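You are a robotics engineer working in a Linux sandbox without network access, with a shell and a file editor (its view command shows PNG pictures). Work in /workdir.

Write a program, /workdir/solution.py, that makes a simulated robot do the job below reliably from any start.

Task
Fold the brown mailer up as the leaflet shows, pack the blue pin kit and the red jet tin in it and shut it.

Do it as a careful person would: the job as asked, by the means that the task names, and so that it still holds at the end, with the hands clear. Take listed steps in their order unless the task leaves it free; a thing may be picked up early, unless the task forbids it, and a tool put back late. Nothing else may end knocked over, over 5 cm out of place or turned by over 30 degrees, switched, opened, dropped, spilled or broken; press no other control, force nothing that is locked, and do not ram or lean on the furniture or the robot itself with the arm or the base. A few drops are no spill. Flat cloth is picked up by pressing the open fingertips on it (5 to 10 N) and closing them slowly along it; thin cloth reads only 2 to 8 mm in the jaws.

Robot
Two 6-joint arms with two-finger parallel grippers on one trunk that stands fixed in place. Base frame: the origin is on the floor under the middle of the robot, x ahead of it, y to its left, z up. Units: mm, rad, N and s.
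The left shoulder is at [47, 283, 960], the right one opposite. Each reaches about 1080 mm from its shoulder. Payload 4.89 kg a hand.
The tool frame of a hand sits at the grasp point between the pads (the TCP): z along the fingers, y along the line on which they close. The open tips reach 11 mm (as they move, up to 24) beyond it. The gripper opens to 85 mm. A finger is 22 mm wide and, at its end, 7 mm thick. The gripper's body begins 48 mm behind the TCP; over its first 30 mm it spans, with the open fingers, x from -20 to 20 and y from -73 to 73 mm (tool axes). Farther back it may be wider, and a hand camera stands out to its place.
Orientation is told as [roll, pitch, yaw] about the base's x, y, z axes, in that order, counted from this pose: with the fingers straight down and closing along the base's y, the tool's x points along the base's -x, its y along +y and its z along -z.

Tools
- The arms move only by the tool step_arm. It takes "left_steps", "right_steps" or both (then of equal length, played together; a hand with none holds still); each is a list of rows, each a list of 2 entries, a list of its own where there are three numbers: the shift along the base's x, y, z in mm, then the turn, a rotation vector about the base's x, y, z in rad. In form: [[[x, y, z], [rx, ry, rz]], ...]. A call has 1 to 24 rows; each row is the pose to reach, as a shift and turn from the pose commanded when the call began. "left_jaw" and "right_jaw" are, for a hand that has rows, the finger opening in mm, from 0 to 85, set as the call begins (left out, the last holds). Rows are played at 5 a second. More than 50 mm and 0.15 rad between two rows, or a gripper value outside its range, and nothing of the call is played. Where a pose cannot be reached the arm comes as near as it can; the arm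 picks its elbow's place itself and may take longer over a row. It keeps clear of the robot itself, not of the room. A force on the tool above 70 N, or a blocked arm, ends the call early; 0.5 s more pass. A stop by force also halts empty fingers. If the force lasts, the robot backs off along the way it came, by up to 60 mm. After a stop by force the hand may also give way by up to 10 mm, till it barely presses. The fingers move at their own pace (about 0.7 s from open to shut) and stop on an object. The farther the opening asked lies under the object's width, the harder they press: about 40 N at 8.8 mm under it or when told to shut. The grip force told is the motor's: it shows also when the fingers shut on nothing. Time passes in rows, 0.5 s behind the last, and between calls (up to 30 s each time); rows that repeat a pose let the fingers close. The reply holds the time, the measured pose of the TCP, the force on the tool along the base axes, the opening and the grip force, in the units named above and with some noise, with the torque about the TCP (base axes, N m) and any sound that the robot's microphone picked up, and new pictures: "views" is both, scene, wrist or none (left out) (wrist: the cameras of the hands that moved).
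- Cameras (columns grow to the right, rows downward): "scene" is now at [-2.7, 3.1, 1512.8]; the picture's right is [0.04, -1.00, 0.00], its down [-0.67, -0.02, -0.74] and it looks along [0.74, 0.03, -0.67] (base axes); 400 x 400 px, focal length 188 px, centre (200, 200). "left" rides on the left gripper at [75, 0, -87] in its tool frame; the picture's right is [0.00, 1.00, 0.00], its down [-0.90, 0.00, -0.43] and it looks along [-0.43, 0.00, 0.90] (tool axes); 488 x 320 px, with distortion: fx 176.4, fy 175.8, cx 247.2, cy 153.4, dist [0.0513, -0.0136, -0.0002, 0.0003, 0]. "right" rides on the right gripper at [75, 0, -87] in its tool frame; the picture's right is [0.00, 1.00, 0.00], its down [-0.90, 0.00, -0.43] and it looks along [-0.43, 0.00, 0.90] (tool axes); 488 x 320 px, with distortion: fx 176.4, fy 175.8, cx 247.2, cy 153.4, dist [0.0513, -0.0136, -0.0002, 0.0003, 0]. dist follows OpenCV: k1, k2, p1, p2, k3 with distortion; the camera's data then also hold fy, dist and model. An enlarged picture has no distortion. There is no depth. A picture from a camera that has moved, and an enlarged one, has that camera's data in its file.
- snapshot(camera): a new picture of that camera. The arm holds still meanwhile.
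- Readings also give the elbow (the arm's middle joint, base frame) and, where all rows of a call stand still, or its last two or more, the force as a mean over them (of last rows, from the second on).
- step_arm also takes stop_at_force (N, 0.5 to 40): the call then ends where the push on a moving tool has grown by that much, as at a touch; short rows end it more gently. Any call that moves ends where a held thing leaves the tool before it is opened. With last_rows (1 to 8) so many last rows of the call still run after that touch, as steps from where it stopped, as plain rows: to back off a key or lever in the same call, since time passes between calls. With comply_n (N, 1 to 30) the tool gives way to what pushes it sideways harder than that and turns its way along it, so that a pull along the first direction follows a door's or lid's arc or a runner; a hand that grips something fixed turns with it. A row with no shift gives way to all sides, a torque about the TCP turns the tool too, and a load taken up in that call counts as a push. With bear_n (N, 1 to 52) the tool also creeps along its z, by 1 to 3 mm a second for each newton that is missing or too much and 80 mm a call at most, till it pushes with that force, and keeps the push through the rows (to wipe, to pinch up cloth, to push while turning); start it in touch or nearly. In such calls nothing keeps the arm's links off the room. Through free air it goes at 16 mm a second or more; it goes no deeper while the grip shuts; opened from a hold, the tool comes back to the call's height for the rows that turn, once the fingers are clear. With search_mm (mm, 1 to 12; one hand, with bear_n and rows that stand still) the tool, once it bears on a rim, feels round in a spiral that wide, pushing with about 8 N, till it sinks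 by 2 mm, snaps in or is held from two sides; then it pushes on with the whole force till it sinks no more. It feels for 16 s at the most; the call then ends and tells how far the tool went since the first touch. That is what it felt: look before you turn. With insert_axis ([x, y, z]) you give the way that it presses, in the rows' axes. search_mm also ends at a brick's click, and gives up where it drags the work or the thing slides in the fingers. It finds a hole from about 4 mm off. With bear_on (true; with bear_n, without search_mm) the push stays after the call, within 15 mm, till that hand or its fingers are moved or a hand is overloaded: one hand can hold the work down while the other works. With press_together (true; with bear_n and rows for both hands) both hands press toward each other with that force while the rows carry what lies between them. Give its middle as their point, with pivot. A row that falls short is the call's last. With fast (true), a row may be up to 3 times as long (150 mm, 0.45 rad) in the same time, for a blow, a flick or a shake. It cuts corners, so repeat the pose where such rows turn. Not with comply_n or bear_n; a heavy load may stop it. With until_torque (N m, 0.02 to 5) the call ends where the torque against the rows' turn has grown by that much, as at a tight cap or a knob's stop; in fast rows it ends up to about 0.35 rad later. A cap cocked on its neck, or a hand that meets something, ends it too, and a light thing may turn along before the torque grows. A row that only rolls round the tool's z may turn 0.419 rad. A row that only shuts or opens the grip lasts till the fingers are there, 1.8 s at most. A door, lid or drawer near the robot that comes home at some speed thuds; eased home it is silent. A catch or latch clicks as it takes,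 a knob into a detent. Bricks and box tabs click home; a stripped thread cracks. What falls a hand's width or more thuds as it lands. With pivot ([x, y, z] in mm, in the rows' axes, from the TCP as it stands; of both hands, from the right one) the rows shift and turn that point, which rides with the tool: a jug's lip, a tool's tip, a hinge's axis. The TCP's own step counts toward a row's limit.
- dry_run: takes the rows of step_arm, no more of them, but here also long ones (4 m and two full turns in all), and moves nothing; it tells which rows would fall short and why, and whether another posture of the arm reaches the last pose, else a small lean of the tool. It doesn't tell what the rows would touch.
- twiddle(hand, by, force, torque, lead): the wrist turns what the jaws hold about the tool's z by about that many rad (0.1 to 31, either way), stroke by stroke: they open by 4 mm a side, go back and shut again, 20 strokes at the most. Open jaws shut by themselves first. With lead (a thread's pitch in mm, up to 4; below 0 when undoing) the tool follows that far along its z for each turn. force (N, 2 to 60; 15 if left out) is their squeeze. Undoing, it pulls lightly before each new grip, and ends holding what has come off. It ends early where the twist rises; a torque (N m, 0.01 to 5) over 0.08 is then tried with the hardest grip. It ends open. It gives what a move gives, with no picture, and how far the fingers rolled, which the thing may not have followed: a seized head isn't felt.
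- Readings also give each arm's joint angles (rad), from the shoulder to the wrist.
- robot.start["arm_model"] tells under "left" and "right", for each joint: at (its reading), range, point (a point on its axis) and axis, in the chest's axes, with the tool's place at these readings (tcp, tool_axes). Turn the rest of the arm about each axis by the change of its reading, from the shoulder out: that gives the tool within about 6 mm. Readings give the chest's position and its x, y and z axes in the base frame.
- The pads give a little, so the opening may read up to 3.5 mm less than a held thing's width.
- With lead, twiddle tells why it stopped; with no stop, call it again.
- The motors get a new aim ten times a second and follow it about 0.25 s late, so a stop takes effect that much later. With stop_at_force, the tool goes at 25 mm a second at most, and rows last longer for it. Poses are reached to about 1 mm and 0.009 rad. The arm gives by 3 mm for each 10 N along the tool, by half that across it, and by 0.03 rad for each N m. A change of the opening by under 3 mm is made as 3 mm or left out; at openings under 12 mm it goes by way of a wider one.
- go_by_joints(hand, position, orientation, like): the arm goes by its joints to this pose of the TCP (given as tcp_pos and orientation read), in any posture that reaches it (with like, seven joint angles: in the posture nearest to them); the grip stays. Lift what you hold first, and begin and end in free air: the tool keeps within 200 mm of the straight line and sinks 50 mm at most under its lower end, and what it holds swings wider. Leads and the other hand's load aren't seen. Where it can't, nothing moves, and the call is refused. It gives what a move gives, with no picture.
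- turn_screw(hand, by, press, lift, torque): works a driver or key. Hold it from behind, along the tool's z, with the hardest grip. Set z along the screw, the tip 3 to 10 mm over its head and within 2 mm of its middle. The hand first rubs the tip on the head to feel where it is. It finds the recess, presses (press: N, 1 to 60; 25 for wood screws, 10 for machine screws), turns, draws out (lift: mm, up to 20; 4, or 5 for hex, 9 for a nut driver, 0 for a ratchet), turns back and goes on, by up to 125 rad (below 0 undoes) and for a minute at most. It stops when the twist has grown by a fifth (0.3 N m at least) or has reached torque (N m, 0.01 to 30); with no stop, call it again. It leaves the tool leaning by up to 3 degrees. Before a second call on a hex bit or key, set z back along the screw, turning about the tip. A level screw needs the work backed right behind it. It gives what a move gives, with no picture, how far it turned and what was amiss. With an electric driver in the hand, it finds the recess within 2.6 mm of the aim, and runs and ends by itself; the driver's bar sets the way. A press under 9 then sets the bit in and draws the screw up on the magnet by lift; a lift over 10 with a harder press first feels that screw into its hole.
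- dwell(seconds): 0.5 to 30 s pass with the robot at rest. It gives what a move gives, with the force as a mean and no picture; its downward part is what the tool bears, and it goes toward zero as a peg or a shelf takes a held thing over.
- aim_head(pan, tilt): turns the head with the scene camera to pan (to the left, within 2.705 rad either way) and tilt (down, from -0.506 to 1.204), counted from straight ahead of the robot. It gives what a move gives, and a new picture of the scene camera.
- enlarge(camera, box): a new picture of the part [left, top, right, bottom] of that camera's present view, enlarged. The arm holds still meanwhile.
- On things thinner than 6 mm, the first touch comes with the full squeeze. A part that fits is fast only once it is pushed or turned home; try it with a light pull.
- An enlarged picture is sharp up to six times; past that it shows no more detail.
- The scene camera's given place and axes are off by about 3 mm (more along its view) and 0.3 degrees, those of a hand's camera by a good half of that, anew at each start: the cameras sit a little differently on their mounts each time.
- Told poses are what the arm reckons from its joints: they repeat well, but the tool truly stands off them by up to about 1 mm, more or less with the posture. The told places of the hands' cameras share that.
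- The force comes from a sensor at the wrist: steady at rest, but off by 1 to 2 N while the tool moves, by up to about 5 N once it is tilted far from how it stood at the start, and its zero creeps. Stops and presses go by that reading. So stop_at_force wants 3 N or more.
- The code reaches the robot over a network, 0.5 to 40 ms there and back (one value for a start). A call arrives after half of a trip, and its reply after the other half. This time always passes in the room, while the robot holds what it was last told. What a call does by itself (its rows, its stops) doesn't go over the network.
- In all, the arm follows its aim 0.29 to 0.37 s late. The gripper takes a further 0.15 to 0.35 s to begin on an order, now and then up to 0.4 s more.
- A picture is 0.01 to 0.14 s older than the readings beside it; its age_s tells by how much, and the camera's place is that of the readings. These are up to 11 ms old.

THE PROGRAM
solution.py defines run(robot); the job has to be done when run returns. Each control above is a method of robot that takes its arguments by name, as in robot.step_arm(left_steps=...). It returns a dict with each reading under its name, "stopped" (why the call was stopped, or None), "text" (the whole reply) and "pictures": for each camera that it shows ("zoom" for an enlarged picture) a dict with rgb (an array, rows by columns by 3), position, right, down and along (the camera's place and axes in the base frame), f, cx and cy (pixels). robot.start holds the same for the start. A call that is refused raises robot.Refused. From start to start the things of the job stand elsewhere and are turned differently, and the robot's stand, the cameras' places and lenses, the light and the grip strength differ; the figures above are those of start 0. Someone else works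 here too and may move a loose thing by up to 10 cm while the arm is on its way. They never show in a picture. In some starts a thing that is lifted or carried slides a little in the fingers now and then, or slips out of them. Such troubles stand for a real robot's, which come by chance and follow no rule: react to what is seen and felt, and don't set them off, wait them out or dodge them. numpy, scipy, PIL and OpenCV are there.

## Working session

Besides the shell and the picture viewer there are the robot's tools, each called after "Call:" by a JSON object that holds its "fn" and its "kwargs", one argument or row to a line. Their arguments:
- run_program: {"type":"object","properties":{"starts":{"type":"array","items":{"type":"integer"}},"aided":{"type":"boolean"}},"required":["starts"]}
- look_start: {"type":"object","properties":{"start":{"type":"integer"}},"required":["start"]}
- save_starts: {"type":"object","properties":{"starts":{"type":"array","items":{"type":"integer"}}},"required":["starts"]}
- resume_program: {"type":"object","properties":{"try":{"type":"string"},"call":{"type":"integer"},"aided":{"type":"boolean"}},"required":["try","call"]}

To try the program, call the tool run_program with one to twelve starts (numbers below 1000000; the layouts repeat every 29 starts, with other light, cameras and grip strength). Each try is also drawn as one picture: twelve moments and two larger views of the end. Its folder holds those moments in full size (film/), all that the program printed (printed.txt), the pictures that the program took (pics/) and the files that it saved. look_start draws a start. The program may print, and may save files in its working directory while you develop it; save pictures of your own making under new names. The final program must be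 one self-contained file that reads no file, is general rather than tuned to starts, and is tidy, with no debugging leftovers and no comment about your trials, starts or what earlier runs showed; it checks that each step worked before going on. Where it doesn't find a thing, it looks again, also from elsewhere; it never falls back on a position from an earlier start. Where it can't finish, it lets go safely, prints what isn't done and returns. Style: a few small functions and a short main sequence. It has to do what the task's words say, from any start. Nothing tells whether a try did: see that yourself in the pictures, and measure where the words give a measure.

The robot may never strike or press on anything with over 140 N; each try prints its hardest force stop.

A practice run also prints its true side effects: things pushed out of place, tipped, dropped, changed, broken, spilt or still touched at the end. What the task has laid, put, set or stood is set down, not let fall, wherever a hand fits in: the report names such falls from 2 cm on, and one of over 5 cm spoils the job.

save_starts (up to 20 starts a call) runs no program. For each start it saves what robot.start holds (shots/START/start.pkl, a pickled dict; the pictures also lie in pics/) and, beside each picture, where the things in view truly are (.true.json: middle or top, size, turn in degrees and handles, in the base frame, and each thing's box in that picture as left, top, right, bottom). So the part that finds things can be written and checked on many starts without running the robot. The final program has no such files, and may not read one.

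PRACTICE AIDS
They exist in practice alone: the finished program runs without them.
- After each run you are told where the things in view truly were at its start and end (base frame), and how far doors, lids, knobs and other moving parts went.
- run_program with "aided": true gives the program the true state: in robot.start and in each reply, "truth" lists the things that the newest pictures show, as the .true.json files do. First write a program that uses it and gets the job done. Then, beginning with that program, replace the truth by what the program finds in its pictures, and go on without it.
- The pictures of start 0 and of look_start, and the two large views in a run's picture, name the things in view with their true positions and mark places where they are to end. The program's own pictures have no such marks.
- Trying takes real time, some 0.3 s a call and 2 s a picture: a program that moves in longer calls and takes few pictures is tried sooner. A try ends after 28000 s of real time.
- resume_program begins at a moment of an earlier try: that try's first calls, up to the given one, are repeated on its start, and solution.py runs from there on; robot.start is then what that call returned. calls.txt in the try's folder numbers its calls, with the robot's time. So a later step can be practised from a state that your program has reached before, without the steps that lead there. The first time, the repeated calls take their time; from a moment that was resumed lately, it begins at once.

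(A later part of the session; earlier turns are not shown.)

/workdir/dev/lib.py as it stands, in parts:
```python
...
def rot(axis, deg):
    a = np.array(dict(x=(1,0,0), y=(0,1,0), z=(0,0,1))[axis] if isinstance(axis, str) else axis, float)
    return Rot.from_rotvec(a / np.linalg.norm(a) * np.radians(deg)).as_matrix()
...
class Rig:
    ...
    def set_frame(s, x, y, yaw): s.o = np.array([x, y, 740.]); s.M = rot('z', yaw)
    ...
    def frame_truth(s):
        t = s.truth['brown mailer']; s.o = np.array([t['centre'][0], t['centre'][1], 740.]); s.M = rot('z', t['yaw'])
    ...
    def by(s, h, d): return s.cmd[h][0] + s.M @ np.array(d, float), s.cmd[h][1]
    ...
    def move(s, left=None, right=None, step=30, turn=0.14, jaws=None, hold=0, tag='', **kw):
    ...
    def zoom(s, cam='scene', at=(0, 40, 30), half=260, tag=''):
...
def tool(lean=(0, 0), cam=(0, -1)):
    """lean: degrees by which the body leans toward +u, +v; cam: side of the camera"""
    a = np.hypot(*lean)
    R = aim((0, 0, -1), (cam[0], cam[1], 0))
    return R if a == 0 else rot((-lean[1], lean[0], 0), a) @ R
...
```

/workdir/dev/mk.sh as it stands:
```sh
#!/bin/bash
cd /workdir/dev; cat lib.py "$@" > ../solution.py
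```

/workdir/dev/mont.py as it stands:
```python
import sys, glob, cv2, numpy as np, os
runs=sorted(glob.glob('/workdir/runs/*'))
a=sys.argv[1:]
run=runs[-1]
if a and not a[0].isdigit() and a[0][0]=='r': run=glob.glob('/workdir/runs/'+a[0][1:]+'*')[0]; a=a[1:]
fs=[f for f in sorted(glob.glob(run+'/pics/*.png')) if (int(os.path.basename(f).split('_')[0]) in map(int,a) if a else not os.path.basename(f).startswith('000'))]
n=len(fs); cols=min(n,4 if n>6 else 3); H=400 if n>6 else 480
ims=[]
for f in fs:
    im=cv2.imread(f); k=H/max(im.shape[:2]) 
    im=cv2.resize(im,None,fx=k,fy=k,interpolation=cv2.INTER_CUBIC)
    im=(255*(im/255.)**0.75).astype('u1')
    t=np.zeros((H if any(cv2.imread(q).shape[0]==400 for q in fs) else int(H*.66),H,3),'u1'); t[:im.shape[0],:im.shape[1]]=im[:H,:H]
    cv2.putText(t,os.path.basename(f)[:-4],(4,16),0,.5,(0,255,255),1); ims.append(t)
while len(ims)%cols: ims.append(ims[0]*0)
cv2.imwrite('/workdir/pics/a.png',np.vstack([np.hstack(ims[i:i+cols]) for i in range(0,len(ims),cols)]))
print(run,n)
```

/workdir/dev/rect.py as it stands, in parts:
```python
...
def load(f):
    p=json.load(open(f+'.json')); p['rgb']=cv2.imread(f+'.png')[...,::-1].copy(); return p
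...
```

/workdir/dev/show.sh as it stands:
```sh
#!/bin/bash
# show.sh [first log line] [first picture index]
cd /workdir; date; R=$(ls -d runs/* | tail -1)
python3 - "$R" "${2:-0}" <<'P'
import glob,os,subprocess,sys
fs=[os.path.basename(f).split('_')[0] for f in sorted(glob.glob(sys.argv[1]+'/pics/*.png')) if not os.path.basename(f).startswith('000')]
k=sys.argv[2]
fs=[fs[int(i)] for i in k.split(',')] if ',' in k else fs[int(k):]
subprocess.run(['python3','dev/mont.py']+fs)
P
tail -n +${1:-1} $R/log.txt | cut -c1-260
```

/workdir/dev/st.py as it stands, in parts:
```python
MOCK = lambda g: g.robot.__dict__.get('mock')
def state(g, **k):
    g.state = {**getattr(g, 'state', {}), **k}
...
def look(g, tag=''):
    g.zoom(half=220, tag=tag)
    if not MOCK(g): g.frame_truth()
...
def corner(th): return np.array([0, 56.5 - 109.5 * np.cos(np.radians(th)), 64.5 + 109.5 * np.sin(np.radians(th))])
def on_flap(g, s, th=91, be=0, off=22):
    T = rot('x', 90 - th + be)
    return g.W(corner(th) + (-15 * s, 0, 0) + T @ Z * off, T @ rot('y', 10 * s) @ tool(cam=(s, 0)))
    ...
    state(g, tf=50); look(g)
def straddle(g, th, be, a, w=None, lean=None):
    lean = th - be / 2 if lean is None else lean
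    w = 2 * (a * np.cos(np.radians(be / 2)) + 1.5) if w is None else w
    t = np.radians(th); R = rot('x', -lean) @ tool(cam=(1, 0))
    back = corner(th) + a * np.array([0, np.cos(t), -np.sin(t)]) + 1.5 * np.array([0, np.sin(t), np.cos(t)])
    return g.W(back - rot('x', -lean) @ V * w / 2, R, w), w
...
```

Call:
{"fn": "resume_program", "kwargs": {
  "try": "runs/026_start2",
  "call": 272,
  "aided": true
}}

```text
start 2: the program ran to its end; ended at 476 s after 21 calls; force stops 0; side effects: none; picture: runs/027_start2/film.png
truly, at the start (base frame, mm): brown mailer middle [708.0, 0.0, 741.0], turned -85.0 degrees; blue pin kit middle [789.0, 340.0, 749.0], turned -41.0 degrees; brown mailer inside top [712.0, 0.0, 743.0], turned -85.0 degrees; red jet tin middle [772.0, -315.0, 749.0], turned 118.0 degrees; brown mailer left inner wall middle [692.0, 199.0, 741.0], turned to 0.0 degrees (shut 90.0, open 0.0); brown mailer left wall top middle [695.0, 164.0, 741.0], turned to 0.0 degrees (shut 90.0, open 0.0); brown mailer left outer wall middle [698.0, 130.0, 741.0], turned to -0.0 degrees (shut 90.0, open 0.0); brown mailer left front ear middle [612.0, 113.0, 741.0], turned to -0.0 degrees (shut 90.0, open 0.0); brown mailer left back ear middle [785.0, 127.0, 741.0], turned to 0.0 degrees (shut 90.0, open 0.0); brown mailer left lid wing middle [874.0, 124.0, 741.0], turned to 0.0 degrees (shut 90.0, open 0.0); brown mailer right front ear middle [632.0, -127.0, 741.0], turned to -0.0 degrees (shut 90.0, open 0.0); brown mailer right inner wall middle [725.0, -198.0, 741.0], turned to 0.0 degrees (shut 90.0, open 0.0); brown mailer right wall top middle [722.0, -164.0, 741.0], turned to 0.0 degrees (shut 90.0, open 0.0); brown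 mailer right outer wall middle [719.0, -129.0, 741.0], turned to -0.0 degrees (shut 90.0, open 0.0); brown mailer front wall middle [621.0, -7.0, 741.0], turned to 0.0 degrees (shut 90.0, open 0.0); brown mailer back wall middle [796.0, 7.0, 741.0], turned to -0.0 degrees (shut 90.0, open 0.0)
truly, at the end (base frame, mm): brown mailer middle [596.0, 1.0, 741.0], turned -92.0 degrees; blue pin kit middle [602.0, 20.0, 752.0], turned -3.0 degrees; brown mailer inside top [600.0, 0.0, 743.0], turned -92.0 degrees; red jet tin middle [601.0, -49.0, 752.0], turned 121.0 degrees; brown mailer tuck flap middle [572.0, 2.0, 907.0], turned to 48.8 degrees (shut 90.0, open 0.0); brown mailer left lid wing middle [608.0, 87.0, 842.0], turned to 91.6 degrees (shut 90.0, open 0.0); brown mailer left wall top middle [600.0, 96.0, 805.0], turned to 83.8 degrees (shut 90.0, open 0.0); brown mailer left outer wall middle [600.0, 99.0, 773.0], turned to 89.6 degrees (shut 90.0, open 0.0); brown mailer left inner wall middle [600.0, 92.0, 774.0], turned to 95.5 degrees (shut 90.0, open 0.0); brown mailer lid middle [625.0, -1.0, 853.0], turned to 27.1 degrees (shut 90.0, open 0.0); brown mailer right lid wing middle [600.0, -86.0, 842.0], turned to 91.3 degrees (shut 90.0, open 0.0); brown mailer right wall top middle [592.0, -94.0, 805.0], turned to 81.0 degrees (shut 90.0, open 0.0); brown mailer back wall middle [652.0, -2.0, 773.0], turned to 91.2 degrees (shut 90.0, open 0.0); brown mailer front wall middle [539.0, 3.0, 773.0], turned to 89.5 degrees (shut 90.0, open 0.0); brown mailer right inner wall middle [592.0, -91.0, 775.0], turned to 98.2 degrees (shut 90.0, open 0.0); brown mailer right outer wall middle [591.0, -98.0, 773.0], turned to 89.6 degrees (shut 90.0, open 0.0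)
truly, parts that move: brown mailer left inner wall turns from 90 (shut) to 0 (open) degrees: 0 at the start, 0 to 95.5 on the way, 95.5 at the end; brown mailer left wall top turns from 90 (shut) to 0 (open) degrees: 0 at the start, 0 to 83.8 on the way, 83.8 at the end; brown mailer left outer wall turns from 90 (shut) to 0 (open) degrees: -0 at the start, -0 to 89.6 on the way, 89.6 at the end; brown mailer left front ear turns from 90 (shut) to 0 (open) degrees: -0 at the start, -0 to 89.5 on the way, 89.5 at the end; brown mailer left back ear turns from 90 (shut) to 0 (open) degrees: 0 at the start, 0 to 89.5 on the way, 89.5 at the end; brown mailer left lid wing turns from 90 (shut) to 0 (open) degrees: 0 at the start, 0 to 158.3 on the way, 91.6 at the end; brown mailer right front ear turns from 90 (shut) to 0 (open) degrees: -0 at the start, -0 to 89.5 on the way, 89.5 at the end; brown mailer right inner wall turns from 90 (shut) to 0 (open) degrees: 0 at the start, 0 to 98.2 on the way, 98.2 at the end
```

```bash
cd /workdir; sed -i 's/ \(lbe\|lfe\|rbe\|rfe\|low\|row\|fw\|bw\)=\(89\|90\)//g' runs/027*/log.txt; dev/show.sh 1 -6,-5,-4,-3,-2,-1 
```

```text
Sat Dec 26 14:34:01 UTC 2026
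/workdir/runs/027_start2 6
2 PIC  liw=96 llw=92 lwt=84 rlw=92 tf=49 ([-1.0,0.0,1.0],-91.0,0)
3  t456 l[-147.8,-9.0,98.2] w0 F[-0.1,-0.7,2.4] rF[-1.3,-0.3,-1.5] 
4  t459 lF[0.2,0.1,3.1] r[-0.4,82.0,157.5] w0 F[0.2,0.5,0.9] 
5 85 t461 lF[0.0,0.0,3.1] r[0.3,60.2,150.5] w0 F[0.8,1.3,0.0] 
6 70 t463 lF[-0.1,0.2,2.8] r[0.2,36.0,147.6] w0 F[0.9,1.2,0.6] 
7 PIC  bw=91 liw=96 llw=92 lwt=84 l=14 rlw=91 rwt=81 tf=49 ([0.1,-7.0,1.0],-91.0,0)
8 60 t465 lF[0.0,-0.1,2.9] r[-0.2,21.6,142.6] w0 F[1.0,1.5,1.4] 
9 55 t466 lF[0.1,0.1,3.0] r[0.2,14.9,139.6] w0 F[1.0,1.4,1.9] 
10 PIC  bw=91 liw=96 llw=92 lwt=84 l=24 rlw=91 rwt=81 tf=49 ([0.2,-14.0,1.0],-92.0,0)
11 50 t468 lF[0.2,0.0,2.9] r[0.6,8.5,135.2] w0 F[1.2,2.1,2.3] 
12 45 t469 lF[-0.1,-0.1,3.1] r[0.0,2.3,130.2] w0 F[1.0,1.9,2.5] 
13 PIC  bw=91 liw=96 llw=92 lwt=84 l=33 rlw=91 rwt=81 tf=49 ([0.3,-15.0,1.0],-92.0,0)
14 40 t470 lF[0.0,-0.1,2.9] r[0.2,-3.5,125.6] w0 F[0.7,1.8,2.8] 
15 PIC  bw=91 liw=96 llw=92 lwt=84 l=38 rlw=91 rwt=81 tf=49 ([0.3,-15.0,1.0],-92.0,0)
16 35 t472 lF[-0.1,-0.1,2.9] r[0.4,-8.9,120.0] w0 F[0.2,2.1,2.7] 
17 30 t473 lF[0.3,0.0,2.9] r[0.0,-13.6,113.3] w0 F[1.7,1.5,3.3] 
18 PIC  bw=91 liw=96 llw=92 lwt=84 l=50 rlw=91 rwt=81 tf=49 ([0.3,-15.0,1.0],-92.0,0)
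19 25 t475 lF[-0.0,0.1,2.9] r[0.1,-18.3,106.5] w0 F[0.7,1.1,3.5] 
20  t476 lF[0.3,-0.1,3.1] r[0.2,-18.3,195.6] w0 F[0.5,0.8,-0.1] 
21 PIC  bw=91 liw=96 llw=92 lwt=84 l=27 rlw=91 rwt=81 tf=49 ([-0.5,-31.0,1.0],-92.0,0)
```

View /workdir/pics/a.png

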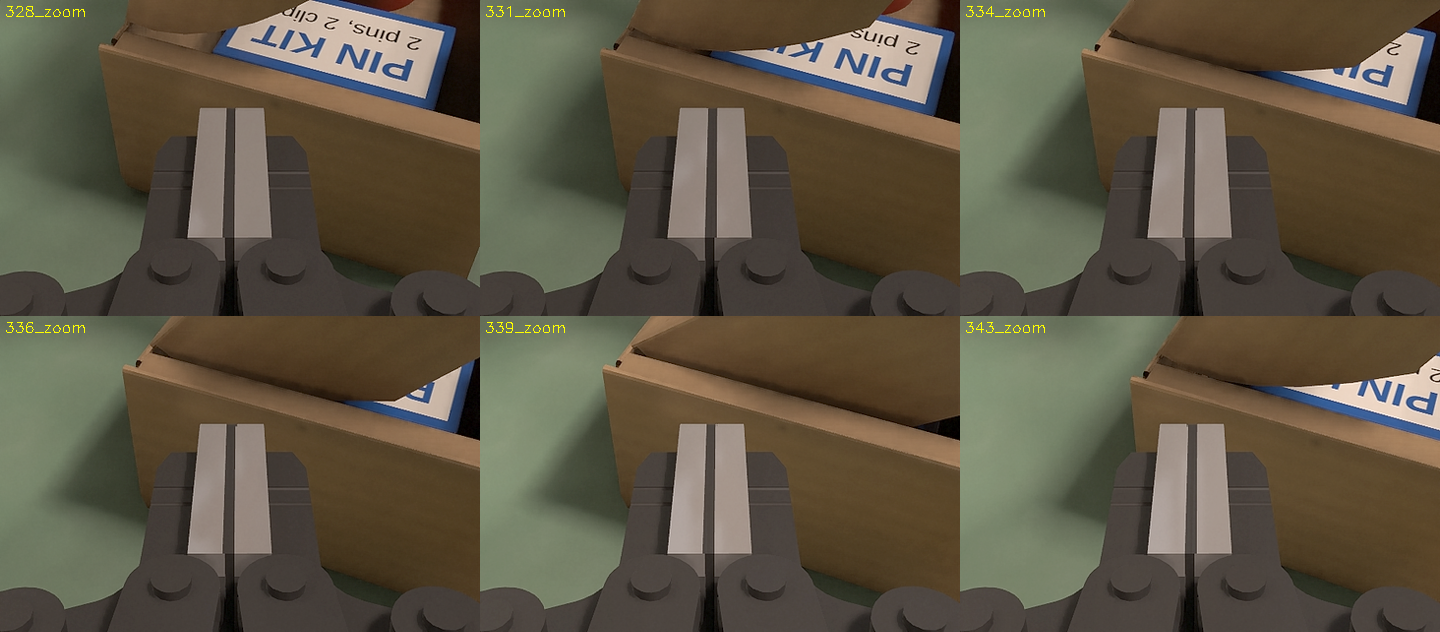

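```bash
cd /workdir/dev; python3 - <<'P'
s=open('st.py').read()
i=s.index("def straddle(")
s=s[:i]+'''def pin_side(g):
    W = g.W; R = rot('y', -20) @ tool(cam=(-1, 0))
    g.move(left=[W((-150, 0, 110), R), W((-102, 0, 74), R)], jaws={'left': 0}, step=30)
    g.move(left=[W((-102, 0, 58), R)], step=3, hold=1, tag='pinned')
def on_lid(th, a):
    t = np.radians(th); return corner(th) + a * np.array([0, np.cos(t), -np.sin(t)]) + 1.5 * np.array([0, np.sin(t), np.cos(t)])
def on_face(th, be, a):
    t = np.radians(th - be); return corner(th) + a * np.array([0, -np.cos(t), np.sin(t)]) + 1.5 * np.array([0, np.sin(t), np.cos(t)])
def finger_at(g, p, which, w, lean):
    T = rot('x', -lean)
    return g.W(p - which * T @ V * w / 2, T @ tool(cam=(1, 0)), w)
def shut(g):
    h = 'right'; state(g, l=None, tf=None)
    def lead(th, be): return finger_at(g, on_face(th, be, 33) + (0, 0, 7 * np.sin(np.radians(max(0, th - be - 8)))), -1, 74, 8)
    p, R = lead(92, 48)
    g.move(right=[(p + (0, 0, 40), R)], jaws={h: 74}, step=35, tag='over lid')
    g.move(right=[(p, R)], step=20)
    g.move(right=[lead(th, np.interp(th, [38, 90], [62, 50])) for th in range(86, 37, -4)], hold=1, tag='lid down'); g.zoom(half=220)
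    for be in (70, 80, 90, 99, 108, 116):
        w = 2 * (36 * np.cos(np.radians(be / 2)) + 1.5) + 3
        g.move(right=[finger_at(g, on_face(37, be, 36), -1, w, 37 - be / 2)], jaws={h: w}, hold=1, tag='close')
        if be in (80, 99, 116): g.zoom(half=200)
    g.move(right=[finger_at(g, on_face(th, 116, 36), -1, w, th - 58) for th in (34, 31, 28)] + [finger_at(g, on_face(24, 112, 36), -1, w, -32)], hold=1, tag='in'); g.zoom(half=200)
    g.move(right=[finger_at(g, on_lid(th, a), 1, w, lean) for th, a, lean in ((23, 35, -26), (21, 34, -18), (18, 32, -10))], hold=1, tag='turn'); g.zoom(half=200)
    g.move(right=[finger_at(g, on_lid(th, 30), 1, w, lean) for th, lean in ((14, -5), (10, 0), (6, 0), (2, 0), (-1, 0), (-3, 0))], hold=2, tag='shut'); g.zoom(half=200)
    g.robot.dwell(seconds=5); g.n += 1
    g.move(right=[g.by(h, (0, 0, 20)), g.by(h, (60, 0, 80))], left=[g.by('left', (0, 0, 20)), g.by('left', (-80, 0, 60))], tag='off'); look(g)
    g.robot.dwell(seconds=20); g.n += 1; look(g)
'''
open('st.py','w').write(s)
P
cat > e10.py <<'P'
def run(robot):
    g = Rig(robot); g.set_frame(627, -1, -90); W = g.W
    if MOCK(g):
        state(g, bw=90, l=0, fw=90, tf=49, rlw=90, llw=90, **{a + b: 90 for a in 'lr' for b in ('fe', 'be', 'ow', 'wt', 'iw')})
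        g.move(left=[W((-150, 130, 100), tool((-50, 22)))], right=[on_flap(g, 1, 91, 50, 85)], jaws=dict(left=0, right=30))
    else:
        g.zoom(half=220); g.frame_truth()
        g.move(left=[g.by('left', (0, 30, 0)), g.by('left', (-150, 40, 60))], step=35)
    pin_side(g); look(g); shut(g)
P
./mk.sh st.py e10.py; python3 mock.py 2
```

```text
(no output)
```

Call:
{"fn": "resume_program", "kwargs": {
  "try": "runs/026_start2",
  "call": 272,
  "aided": true
}}

```text
start 2: the program ran to its end; ended at 507 s after 30 calls; force stops 0; side effects: none; picture: runs/028_start2/film.png
truly, at the start (base frame, mm): brown mailer middle [708.0, 0.0, 741.0], turned -85.0 degrees; blue pin kit middle [789.0, 340.0, 749.0], turned -41.0 degrees; brown mailer inside top [712.0, 0.0, 743.0], turned -85.0 degrees; red jet tin middle [772.0, -315.0, 749.0], turned 118.0 degrees; brown mailer left inner wall middle [692.0, 199.0, 741.0], turned to 0.0 degrees (shut 90.0, open 0.0); brown mailer left wall top middle [695.0, 164.0, 741.0], turned to 0.0 degrees (shut 90.0, open 0.0); brown mailer left outer wall middle [698.0, 130.0, 741.0], turned to -0.0 degrees (shut 90.0, open 0.0); brown mailer left front ear middle [612.0, 113.0, 741.0], turned to -0.0 degrees (shut 90.0, open 0.0); brown mailer left back ear middle [785.0, 127.0, 741.0], turned to 0.0 degrees (shut 90.0, open 0.0); brown mailer left lid wing middle [874.0, 124.0, 741.0], turned to 0.0 degrees (shut 90.0, open 0.0); brown mailer right front ear middle [632.0, -127.0, 741.0], turned to -0.0 degrees (shut 90.0, open 0.0); brown mailer right inner wall middle [725.0, -198.0, 741.0], turned to 0.0 degrees (shut 90.0, open 0.0); brown mailer right wall top middle [722.0, -164.0, 741.0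], turned to 0.0 degrees (shut 90.0, open 0.0); brown mailer right outer wall middle [719.0, -129.0, 741.0], turned to -0.0 degrees (shut 90.0, open 0.0); brown mailer front wall middle [621.0, -7.0, 741.0], turned to 0.0 degrees (shut 90.0, open 0.0); brown mailer back wall middle [796.0, 7.0, 741.0], turned to -0.0 degrees (shut 90.0, open 0.0)
truly, at the end (base frame, mm): brown mailer middle [628.0, 0.0, 741.0], turned -91.0 degrees; blue pin kit middle [633.0, 19.0, 752.0], turned -1.0 degrees; brown mailer right wall top middle [626.0, -96.0, 805.0], turned to 81.1 degrees (shut 90.0, open 0.0); brown mailer left wall top middle [629.0, 95.0, 805.0], turned to 83.9 degrees (shut 90.0, open 0.0); brown mailer lid middle [628.0, 0.0, 802.0], turned to 91.4 degrees (shut 90.0, open 0.0); brown mailer right lid wing middle [627.0, -87.0, 779.0], turned to 91.5 degrees (shut 90.0, open 0.0); brown mailer right inner wall middle [626.0, -92.0, 775.0], turned to 98.2 degrees (shut 90.0, open 0.0); brown mailer left outer wall middle [629.0, 98.0, 773.0], turned to 89.6 degrees (shut 90.0, open 0.0); brown mailer right outer wall middle [626.0, -99.0, 773.0], turned to 89.6 degrees (shut 90.0, open 0.0); brown mailer front wall middle [571.0, 0.0, 773.0], turned to 89.3 degrees (shut 90.0, open 0.0); brown mailer tuck flap middle [574.0, 0.0, 772.0], turned to 88.2 degrees (shut 90.0, open 0.0); brown mailer left inner wall middle [629.0, 91.0, 774.0], turned to 95.4 degrees (shut 90.0, open 0.0); brown mailer left lid wing middle [630.0, 86.0, 779.0], turned to 91.7 degrees (shut 90.0, open 0.0); brown mailer left back ear middle [660.0, 94.0, 771.0], turned to 89.5 degrees (shut 90.0, open 0.0); brown mailer back wall middle [684.0, -1.0, 773.0], turned to 90.9 degrees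 (shut 90.0, open 0.0)
truly, parts that move: brown mailer left inner wall turns from 90 (shut) to 0 (open) degrees: 0 at the start, 0 to 95.5 on the way, 95.4 at the end; brown mailer left wall top turns from 90 (shut) to 0 (open) degrees: 0 at the start, 0 to 83.9 on the way, 83.9 at the end; brown mailer left outer wall turns from 90 (shut) to 0 (open) degrees: -0 at the start, -0 to 89.6 on the way, 89.6 at the end; brown mailer left front ear turns from 90 (shut) to 0 (open) degrees: -0 at the start, -0 to -0 on the way, -0 at the end; brown mailer left back ear turns from 90 (shut) to 0 (open) degrees: 0 at the start, 0 to 89.5 on the way, 89.5 at the end; brown mailer left lid wing turns from 90 (shut) to 0 (open) degrees: 0 at the start, 0 to 91.8 on the way, 91.7 at the end; brown mailer right front ear turns from 90 (shut) to 0 (open) degrees: -0 at the start, -0 to 89.5 on the way, 89.5 at the end; brown mailer right inner wall turns from 90 (shut) to 0 (open) degrees: 0 at the start, 0 to 98.2 on the way, 98.2 at the end
```

```bash
cd /workdir; sed -i 's/ \(lbe\|lfe\|rbe\|rfe\|low\|row\|fw\|bw\)=\(89\|90\)//g' runs/028*/log.txt; dev/show.sh 1 -10,-9,-8,-7,-6,-5,-4,-1 
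```

```text
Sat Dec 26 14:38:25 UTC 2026
/workdir/runs/028_start2 8
2 PIC  liw=96 llw=92 lwt=84 riw=98 rlw=92 rwt=81 tf=49 ([-1.0,0.0,1.0],-91.0,0)
3  t453 l[-164.5,109.0,103.4] w0 F[0.5,-0.2,0.6] rF[-1.4,-0.6,-1.7] 
4  t457 l[-101.7,0.1,73.9] w0 F[0.3,1.0,0.4] rF[-1.3,-0.6,-1.4] 
5 pinned t459 l[-101.4,-0.4,63.6] w0 F[0.5,-4.4,14.4] rF[-1.0,-0.6,-1.3] 
6 PIC  liw=96 llw=92 lwt=84 riw=98 rlw=92 rwt=81 tf=49 ([0.0,0.0,1.0],-91.0,0)
7 over lid t461 lF[0.4,-4.2,14.3] r[-0.1,74.5,238.0] w74 F[0.7,0.4,0.2] 
8  t462 lF[-0.0,-3.1,14.1] r[-0.2,74.0,198.1] w74 F[0.6,1.0,0.1] 
9 lid down t466 lF[-0.0,-3.0,13.9] r[0.2,-24.1,116.3] w74 F[0.3,0.6,2.0] 
10 PIC  bw=91 liw=96 llw=92 lwt=84 l=49 riw=98 rlw=92 rwt=81 tf=63 ([0.0,0.0,1.0],-91.0,0)
11 close t467 lF[-0.4,-2.4,13.9] r[0.5,-29.7,112.6] w66 F[0.7,0.2,1.8] 
12 close t468 lF[0.5,-2.9,13.7] r[-0.1,-28.5,110.7] w62 F[0.2,-1.2,2.4] 
13 PIC  bw=91 liw=96 llw=92 lwt=84 l=51 riw=98 rlw=92 rwt=81 tf=76 ([0.0,0.0,1.0],-91.0,0)
14 close t469 lF[-0.5,-2.8,13.8] r[-0.3,-26.5,108.3] w58 F[-0.5,-1.5,1.8] 
15 close t471 lF[-0.1,-2.3,13.4] r[-0.2,-24.5,107.0] w54 F[-0.5,-2.2,2.2] 
16 PIC  liw=96 llw=92 lwt=84 l=52 riw=98 rlw=92 rwt=81 tf=94 ([0.0,0.0,1.0],-91.0,0)
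17 close t472 lF[-0.1,-1.9,13.1] r[0.0,-21.3,105.7] w50 F[-0.0,-3.0,1.6] 
18 close t474 lF[-0.3,-2.1,13.7] r[-0.3,-18.9,104.8] w45 F[0.2,-2.7,2.2] 
19 PIC  liw=96 llw=92 lwt=84 l=52 riw=98 rlw=92 rwt=81 tf=110 ([0.0,0.0,1.0],-91.0,0)
20 in t476 lF[0.1,-1.6,13.3] r[0.0,-28.2,86.7] w45 F[-1.8,-1.9,0.9] 
21 PIC  liw=95 llw=92 lwt=84 l=64 rlw=92 rwt=81 tf=107 ([-0.0,1.0,1.0],-91.0,0)
22 turn t477 lF[-0.3,-1.8,13.3] r[-0.1,-37.8,87.6] w43 F[0.3,3.7,2.0] 
23 PIC  bw=91 liw=95 llw=92 lwt=84 l=69 rlw=92 rwt=81 tf=103 ([0.0,0.0,1.0],-91.0,0)
24 shut t479 lF[-0.3,-1.8,13.3] r[-0.0,-45.1,63.4] w45 F[0.2,-0.3,1.7] 
25 PIC  bw=91 liw=95 llw=92 lwt=84 l=91 rlw=92 rwt=81 tf=89 ([0.0,0.0,1.0],-91.0,0)
27 off t486 l[-181.8,-0.3,117.8] w0 F[0.4,-0.1,0.0] r[59.9,-44.9,142.4] w45 F[-0.8,0.2,-0.2]  
28 PIC  liw=95 llw=92 lwt=84 l=91 riw=98 rlw=92 rwt=81 tf=88 ([-0.0,1.0,1.0],-91.0,0)
30 PIC  liw=95 llw=92 lwt=84 l=91 riw=98 rlw=92 rwt=81 tf=88 ([0.0,0.0,1.0],-91.0,0)
```

View /workdir/pics/a.png

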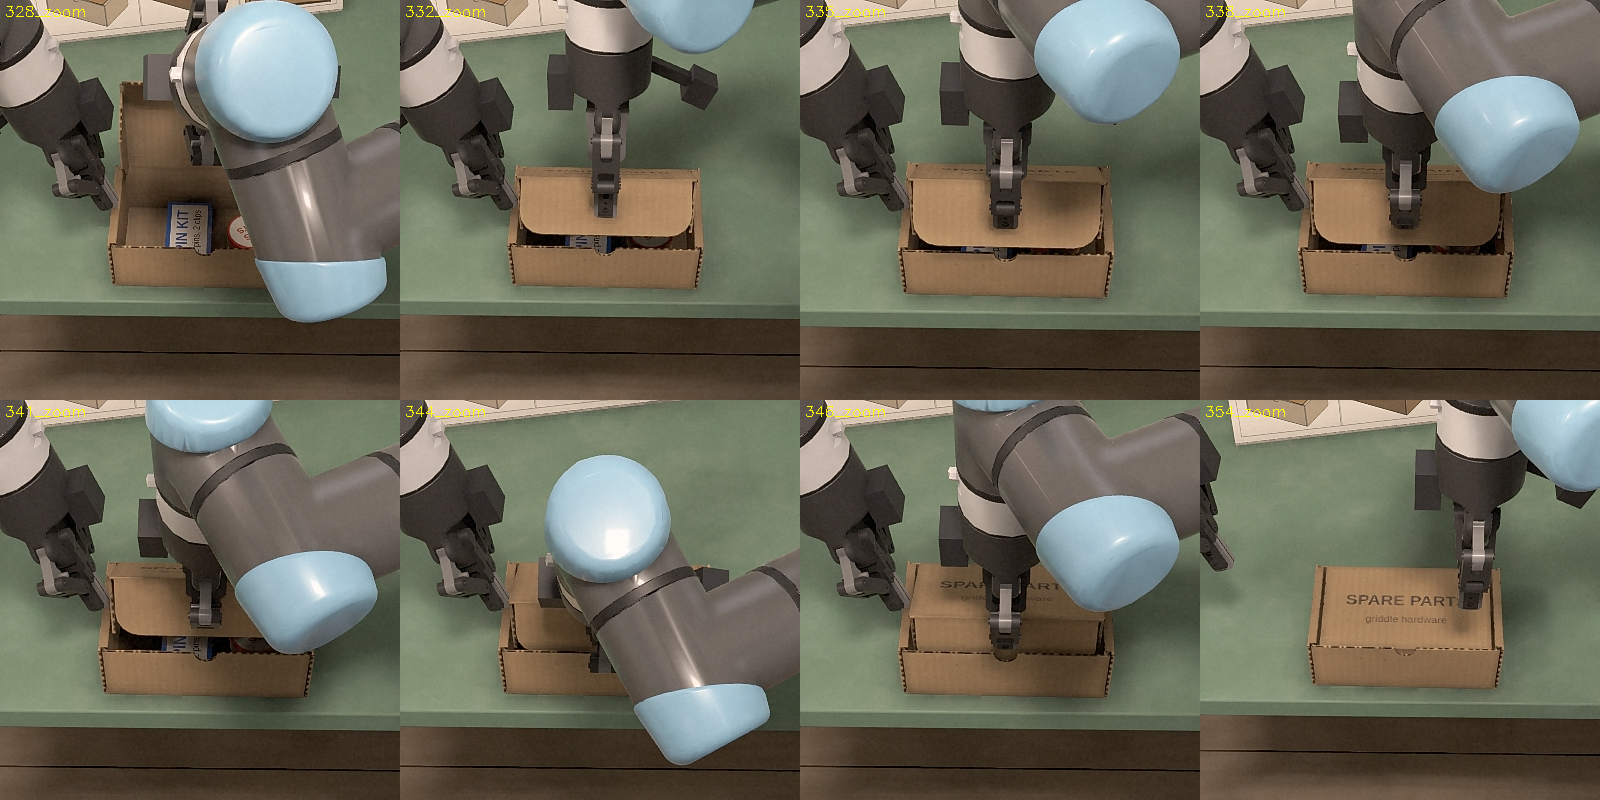

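```bash
cd /workdir; cat dev/top.py; python3 - <<'P'
from PIL import Image
W=Image.new('RGB',(1600,1160))
for i,s in enumerate((1,9,14,19,23,27,5,13)):
    W.paste(Image.open(f'shots/{s}/pics/000_scene.png').crop((90,70,310,230)).resize((400,290),Image.LANCZOS),((i%4)*400,(i//4)*580))
    W.paste(Image.open(f'shots/{s}/pics/000_left.png').resize((400,262),Image.LANCZOS),((i%4)*400,(i//4)*580+295))
W.save('pics/a.png')
P
cat shots/9/pics/000_left.json | tr -d ' \n' | cut -c1-600; python3 -c "
import pickle;s=pickle.load(open('/workdir/shots/9/start.pkl','rb'));print({k:v for k,v in s['pictures']['left'].items() if k!='rgb'}); print([k for k in s])"
```

```text
import pickle, numpy as np, cv2, json, sys
def project(p,P):
    d=P-np.asarray(p['position'])
    z=d@np.asarray(p['along']); x=d@np.asarray(p['right'])/z; y=d@np.asarray(p['down'])/z
    if 'dist' in p:
        k1,k2,p1,p2,k3=p['dist']; r2=x*x+y*y
        g=1+k1*r2+k2*r2*r2+k3*r2**3
        x,y=x*g+2*p1*x*y+p2*(r2+2*x*x), y*g+p1*(r2+2*y*y)+2*p2*x*y
    return p['f']*x+p['cx'], p.get('fy',p['f'])*y+p['cy']
def top(p,x0=400,x1=1400,y0=-750,y1=750,res=3,z=741):
    X,Y=np.meshgrid(np.arange(x1,x0,-res),np.arange(y1,y0,-res),indexing='ij')
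    u,v=project(p,np.stack([X,Y,np.full(X.shape,z)],-1).astype(float))
    return cv2.remap(p['rgb'],(u-.5).astype('f4'),(v-.5).astype('f4'),cv2.INTER_CUBIC)
if __name__=='__main__':
    ims=[]
    for s in range(20):
        st=pickle.load(open(f'shots/{s}/start.pkl','rb'))
        im=top(st['pictures']['scene'],res=4).copy()
        cv2.putText(im,str(s),(5,20),0,.7,(255,255,0),2)
        ims.append(im)
    M=np.vstack([np.hstack(ims[i*4:i*4+4]) for i in range(5)])
    cv2.imwrite('pics/a.png',M[...,::-1])
{"position":[482.7,226.2,1156.1],"right":[0.0011,1.0,0.0004],"down":[0.9025,-0.0012,0.4307],"along":[0.4307,-0.0002,-0.9025],"f":176.4,"cx":247.2,"cy":153.4,"fy":175.8,"dist":[0.0513,-0.0136,-0.0002,0.0003,0],"model":"radial","age_s":0.034}
{'position': array([ 482.7,  226.2, 1156.1]), 'right': array([1.1e-03, 1.0e+00, 4.0e-04]), 'down': array([ 0.9025, -0.0012,  0.4307]), 'along': array([ 4.307e-01, -2.000e-04, -9.025e-01]), 'f': 176.4, 'cx': 247.2, 'cy': 153.4, 'fy': 175.8, 'dist': array([ 0.0513, -0.0136, -0.0002,  0.0003,  0.    ]), 'model': 'radial', 'age_s': 0.034}
['stopped', 'text', 't', 'left_tcp_pos', 'left_orientation', 'left_wrist_force', 'left_wrist_torque', 'left_width', 'left_grip_force', 'left_joint angles', 'left_elbow', 'right_tcp_pos', 'right_orientation', 'right_wrist_force', 'right_wrist_torque', 'right_width', 'right_grip_force', 'right_joint angles', 'right_elbow', 'chest position', 'chest axes', 'head pan, tilt', 'pictures', 'arm_model']
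```

View /workdir/pics/a.png

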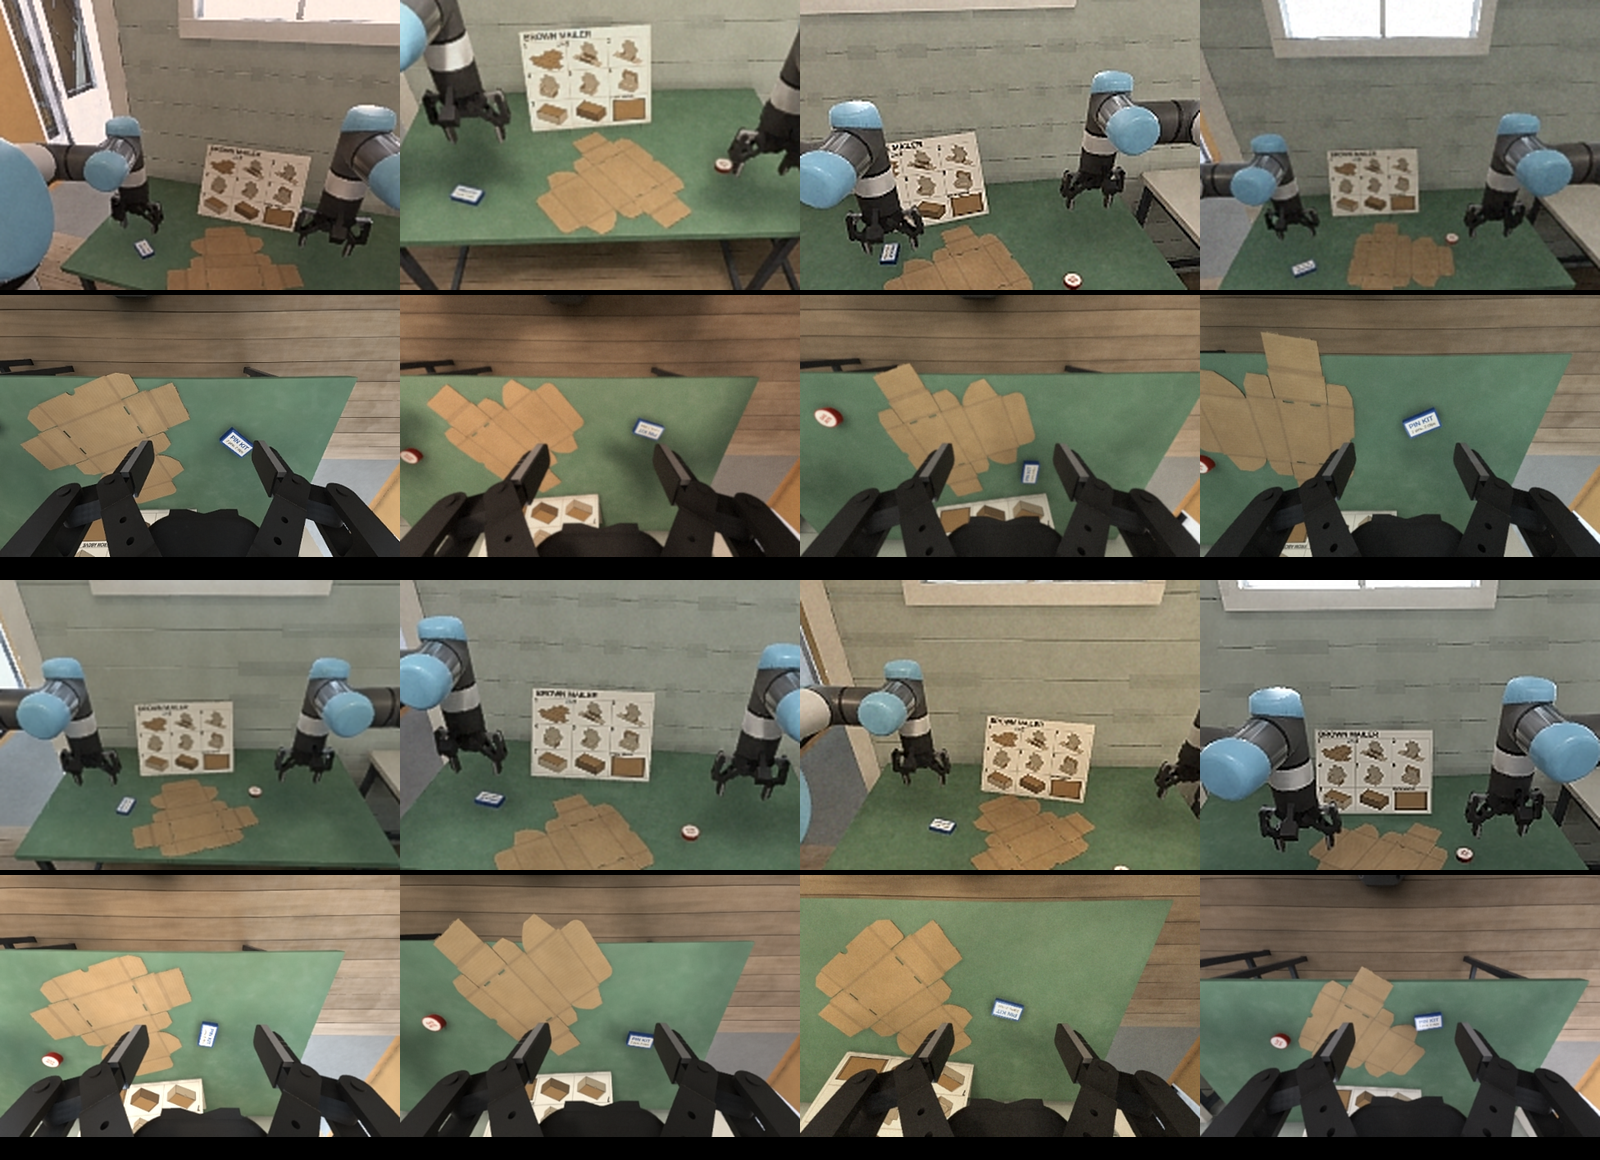

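```bash
cd /workdir/dev; cat geo.py | head -40; cat rect.py | head -40; cat mont.py; ls ../runs/003_start0/pics; cat ../runs/026_start2/pics/283_zoom.json | tr -d ' \n'; echo; ls ../runs/026_start2/pics | head -8; python3 - <<'P'
import json,pickle
for s in range(0,29,2):
    st=pickle.load(open(f'/workdir/shots/{s}/start.pkl','rb')); p=st['pictures']['scene']
    print(s,p['position'].round(0),p['f'],st['head pan, tilt'],st['chest position'],st['left_tcp_pos'],st['right_tcp_pos'],st['pictures']['left']['f'])
P
```

```text
import json, numpy as np, pickle, cv2
from top import *
acc={}
for s in range(29):
    d={}
    for c in ['scene','left','right']:
        for t in json.load(open(f'/workdir/shots/{s}/pics/000_{c}.true.json'))['things']:
            d[t['name']]=t
    if s>=20: print(s,[(k[:8],v.get('centre',v.get('top')),v['yaw']) for k,v in d.items() if 'size' in v and 'inside' not in k])
    m=d['brown mailer']; a=np.radians(m['yaw']); R=np.array([[np.cos(a),np.sin(a),0],[-np.sin(a),np.cos(a),0],[0,0,1]])
    c=np.array(m['centre'])
    for k,v in d.items():
        if 'mailer' in k:
            for f in ['centre','pivot','top']:
                if f in v: acc.setdefault((k,f),[]).append(R@(np.array(v[f])-c))
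            if 'handles' in v: acc.setdefault((k,'h'),[]).append(R@(np.array(v['handles'][0])-c))
            if 'axis' in v: acc.setdefault((k,'ax'),[]).append(R@(np.array(v['axis'])))
for k in sorted(acc): print(k,len(acc[k]),np.round(np.mean(acc[k],0),1),np.round(np.std(acc[k],0),1))
ims=[]
for s in range(20,29):
    st=pickle.load(open(f'/workdir/shots/{s}/start.pkl','rb'))
    im=top(st['pictures']['scene'],res=4).copy()
    cv2.putText(im,str(s),(5,20),0,.7,(255,255,0),2)
    ims.append(im)
M=np.vstack([np.hstack(ims[i*3:i*3+3]) for i in range(3)])
cv2.imwrite('/workdir/pics/a.png',M[...,::-1])
import json, numpy as np, cv2
from top import project
def load(f):
    p=json.load(open(f+'.json')); p['rgb']=cv2.imread(f+'.png')[...,::-1].copy(); return p
if __name__=='__main__':
    a=np.radians(-85); M=np.array([[np.cos(a),-np.sin(a),0],[np.sin(a),np.cos(a),0],[0,0,1]]); o=np.array([708,0,743.])
    k=3
    U,V=np.meshgrid(np.arange(-250,250,1/k),np.arange(310,-140,-1/k))
    P=o+np.stack([U,V,0*U],-1)@M.T
    out=None
    for n in ['002_right','003_zoom','004_zoom','005_zoom','006_zoom']:
        p=load('/workdir/runs/005_start2/pics/'+n)
        u,v=project(p,P)
        im=cv2.remap(p['rgb'],(u-.5).astype('f4'),(v-.5).astype('f4'),cv2.INTER_CUBIC)
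        m=(u>2)&(u<485)&(v>2)&(v<318)
        if out is None: out=im
        else: out[m]=im[m]
    for x in range(-250,251,50):
        cv2.line(out,((x+250)*k,0),((x+250)*k,2000),(255,255,255),1); cv2.putText(out,str(x),((x+250)*k+2,12),0,.5,(255,255,0))
    for y in range(-100,301,50):
        cv2.line(out,(0,(310-y)*k),(2000,(310-y)*k),(255,255,255),1); cv2.putText(out,str(y),(2,(310-y)*k-2),0,.5,(255,255,0))
    cv2.imwrite('/workdir/pics/a.png',out[...,::-1])
import sys, glob, cv2, numpy as np, os
runs=sorted(glob.glob('/workdir/runs/*'))
a=sys.argv[1:]
run=runs[-1]
if a and not a[0].isdigit() and a[0][0]=='r': run=glob.glob('/workdir/runs/'+a[0][1:]+'*')[0]; a=a[1:]
fs=[f for f in sorted(glob.glob(run+'/pics/*.png')) if (int(os.path.basename(f).split('_')[0]) in map(int,a) if a else not os.path.basename(f).startswith('000'))]
n=len(fs); cols=min(n,4 if n>6 else 3); H=400 if n>6 else 480
ims=[]
for f in fs:
    im=cv2.imread(f); k=H/max(im.shape[:2]) 
    im=cv2.resize(im,None,fx=k,fy=k,interpolation=cv2.INTER_CUBIC)
    im=(255*(im/255.)**0.75).astype('u1')
    t=np.zeros((H if any(cv2.imread(q).shape[0]==400 for q in fs) else int(H*.66),H,3),'u1'); t[:im.shape[0],:im.shape[1]]=im[:H,:H]
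    cv2.putText(t,os.path.basename(f)[:-4],(4,16),0,.5,(0,255,255),1); ims.append(t)
while len(ims)%cols: ims.append(ims[0]*0)
cv2.imwrite('/workdir/pics/a.png',np.vstack([np.hstack(ims[i:i+cols]) for i in range(0,len(ims),cols)]))
print(run,n)
000_left.json
000_left.png
000_right.json
000_right.png
000_scene.json
000_scene.png
001_zoom.json
001_zoom.png
002_zoom.json
002_zoom.png
003_zoom.json
003_zoom.png
005_right.json
005_right.png
006_zoom.json
006_zoom.png
{"position":[-16.2,1.4,1492.9],"right":[0.0198,-0.9998,0.0],"down":[-0.8399,-0.0166,-0.5425],"along":[0.5424,0.0108,-0.84],"f":880.6,"cx":186.2,"cy":367.8,"age_s":0.043}
252_zoom.json
252_zoom.png
253_scene.json
253_scene.png
254_zoom.json
254_zoom.png
260_right.json
260_right.png
0 [  -3.    3. 1513.] 187.5 [0.037, 0.74] [-0.1, 0.1, 960.1] [620.1, 233.0, 1028.7] [607.5, -168.9, 1019.7] 176.4
2 [-1.600e+01  1.000e+00  1.493e+03] 191.5 [0.019, 0.997] [0.1, 0.1, 960.0] [681.5, 328.0, 989.4] [502.4, -249.3, 1081.8] 176.4
4 [ -15.   -4. 1495.] 183.0 [-0.052, 0.97] [-0.1, 0.1, 959.9] [556.9, 272.1, 999.2] [538.2, -156.4, 1060.4] 176.4
6 [  -5.    7. 1509.] 173.5 [0.084, 0.791] [0.0, -0.1, 960.0] [387.4, 631.1, 979.8] [576.7, -210.3, 989.1] 176.4
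8 [ -10.    9. 1502.] 202.6 [0.124, 0.874] [0.1, 0.1, 960.0] [516.5, 217.8, 1056.4] [699.2, -378.5, 1041.3] 176.4
10 [   2.   -2. 1524.] 154.3 [-0.024, 0.614] [0.0, 0.1, 960.0] [592.0, 229.8, 1002.5] [653.0, -368.1, 997.9] 176.4
12 [  -2.   -0. 1515.] 163.7 [0.0, 0.712] [0.0, 0.2, 960.1] [607.3, 199.2, 983.7] [578.1, -220.1, 1023.1] 176.4
14 [  -2.  -12. 1516.] 188.8 [-0.138, 0.698] [-0.0, 0.1, 960.2] [574.6, 144.9, 1026.8] [657.6, -319.7, 1032.5] 176.4
16 [  -2.   18. 1519.] 184.7 [0.213, 0.667] [-0.1, -0.1, 960.0] [563.9, 304.2, 983.6] [542.0, -144.0, 1011.6] 176.4
18 [-1.000e+00 -2.000e+00  1.516e+03] 207.3 [-0.024, 0.696] [0.0, 0.1, 960.0] [630.9, 293.4, 974.8] [664.4, -335.2, 981.3] 176.4
20 [   2.   -3. 1525.] 164.8 [-0.035, 0.595] [-0.0, 0.1, 960.0] [637.5, 224.6, 1056.0] [657.4, -237.3, 1008.3] 176.4
22 [ -13.   -0. 1496.] 159.0 [-0.002, 0.948] [0.1, 0.0, 960.1] [564.2, 311.4, 978.3] [662.2, -241.3, 1061.2] 176.4
24 [  -9.   -7. 1503.] 206.9 [-0.086, 0.86] [-0.0, -0.2, 959.9] [388.1, 625.5, 987.6] [604.4, -214.7, 1042.6] 176.4
26 [  -5.   -5. 1510.] 185.9 [-0.065, 0.78] [-0.0, 0.0, 960.0] [559.8, 218.8, 1051.0] [547.4, -266.8, 1026.6] 176.4
28 [  -8.   10. 1505.] 158.5 [0.127, 0.833] [0.1, -0.1, 959.9] [601.8, 291.6, 1032.6] [546.4, -241.0, 1065.8] 176.4
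```

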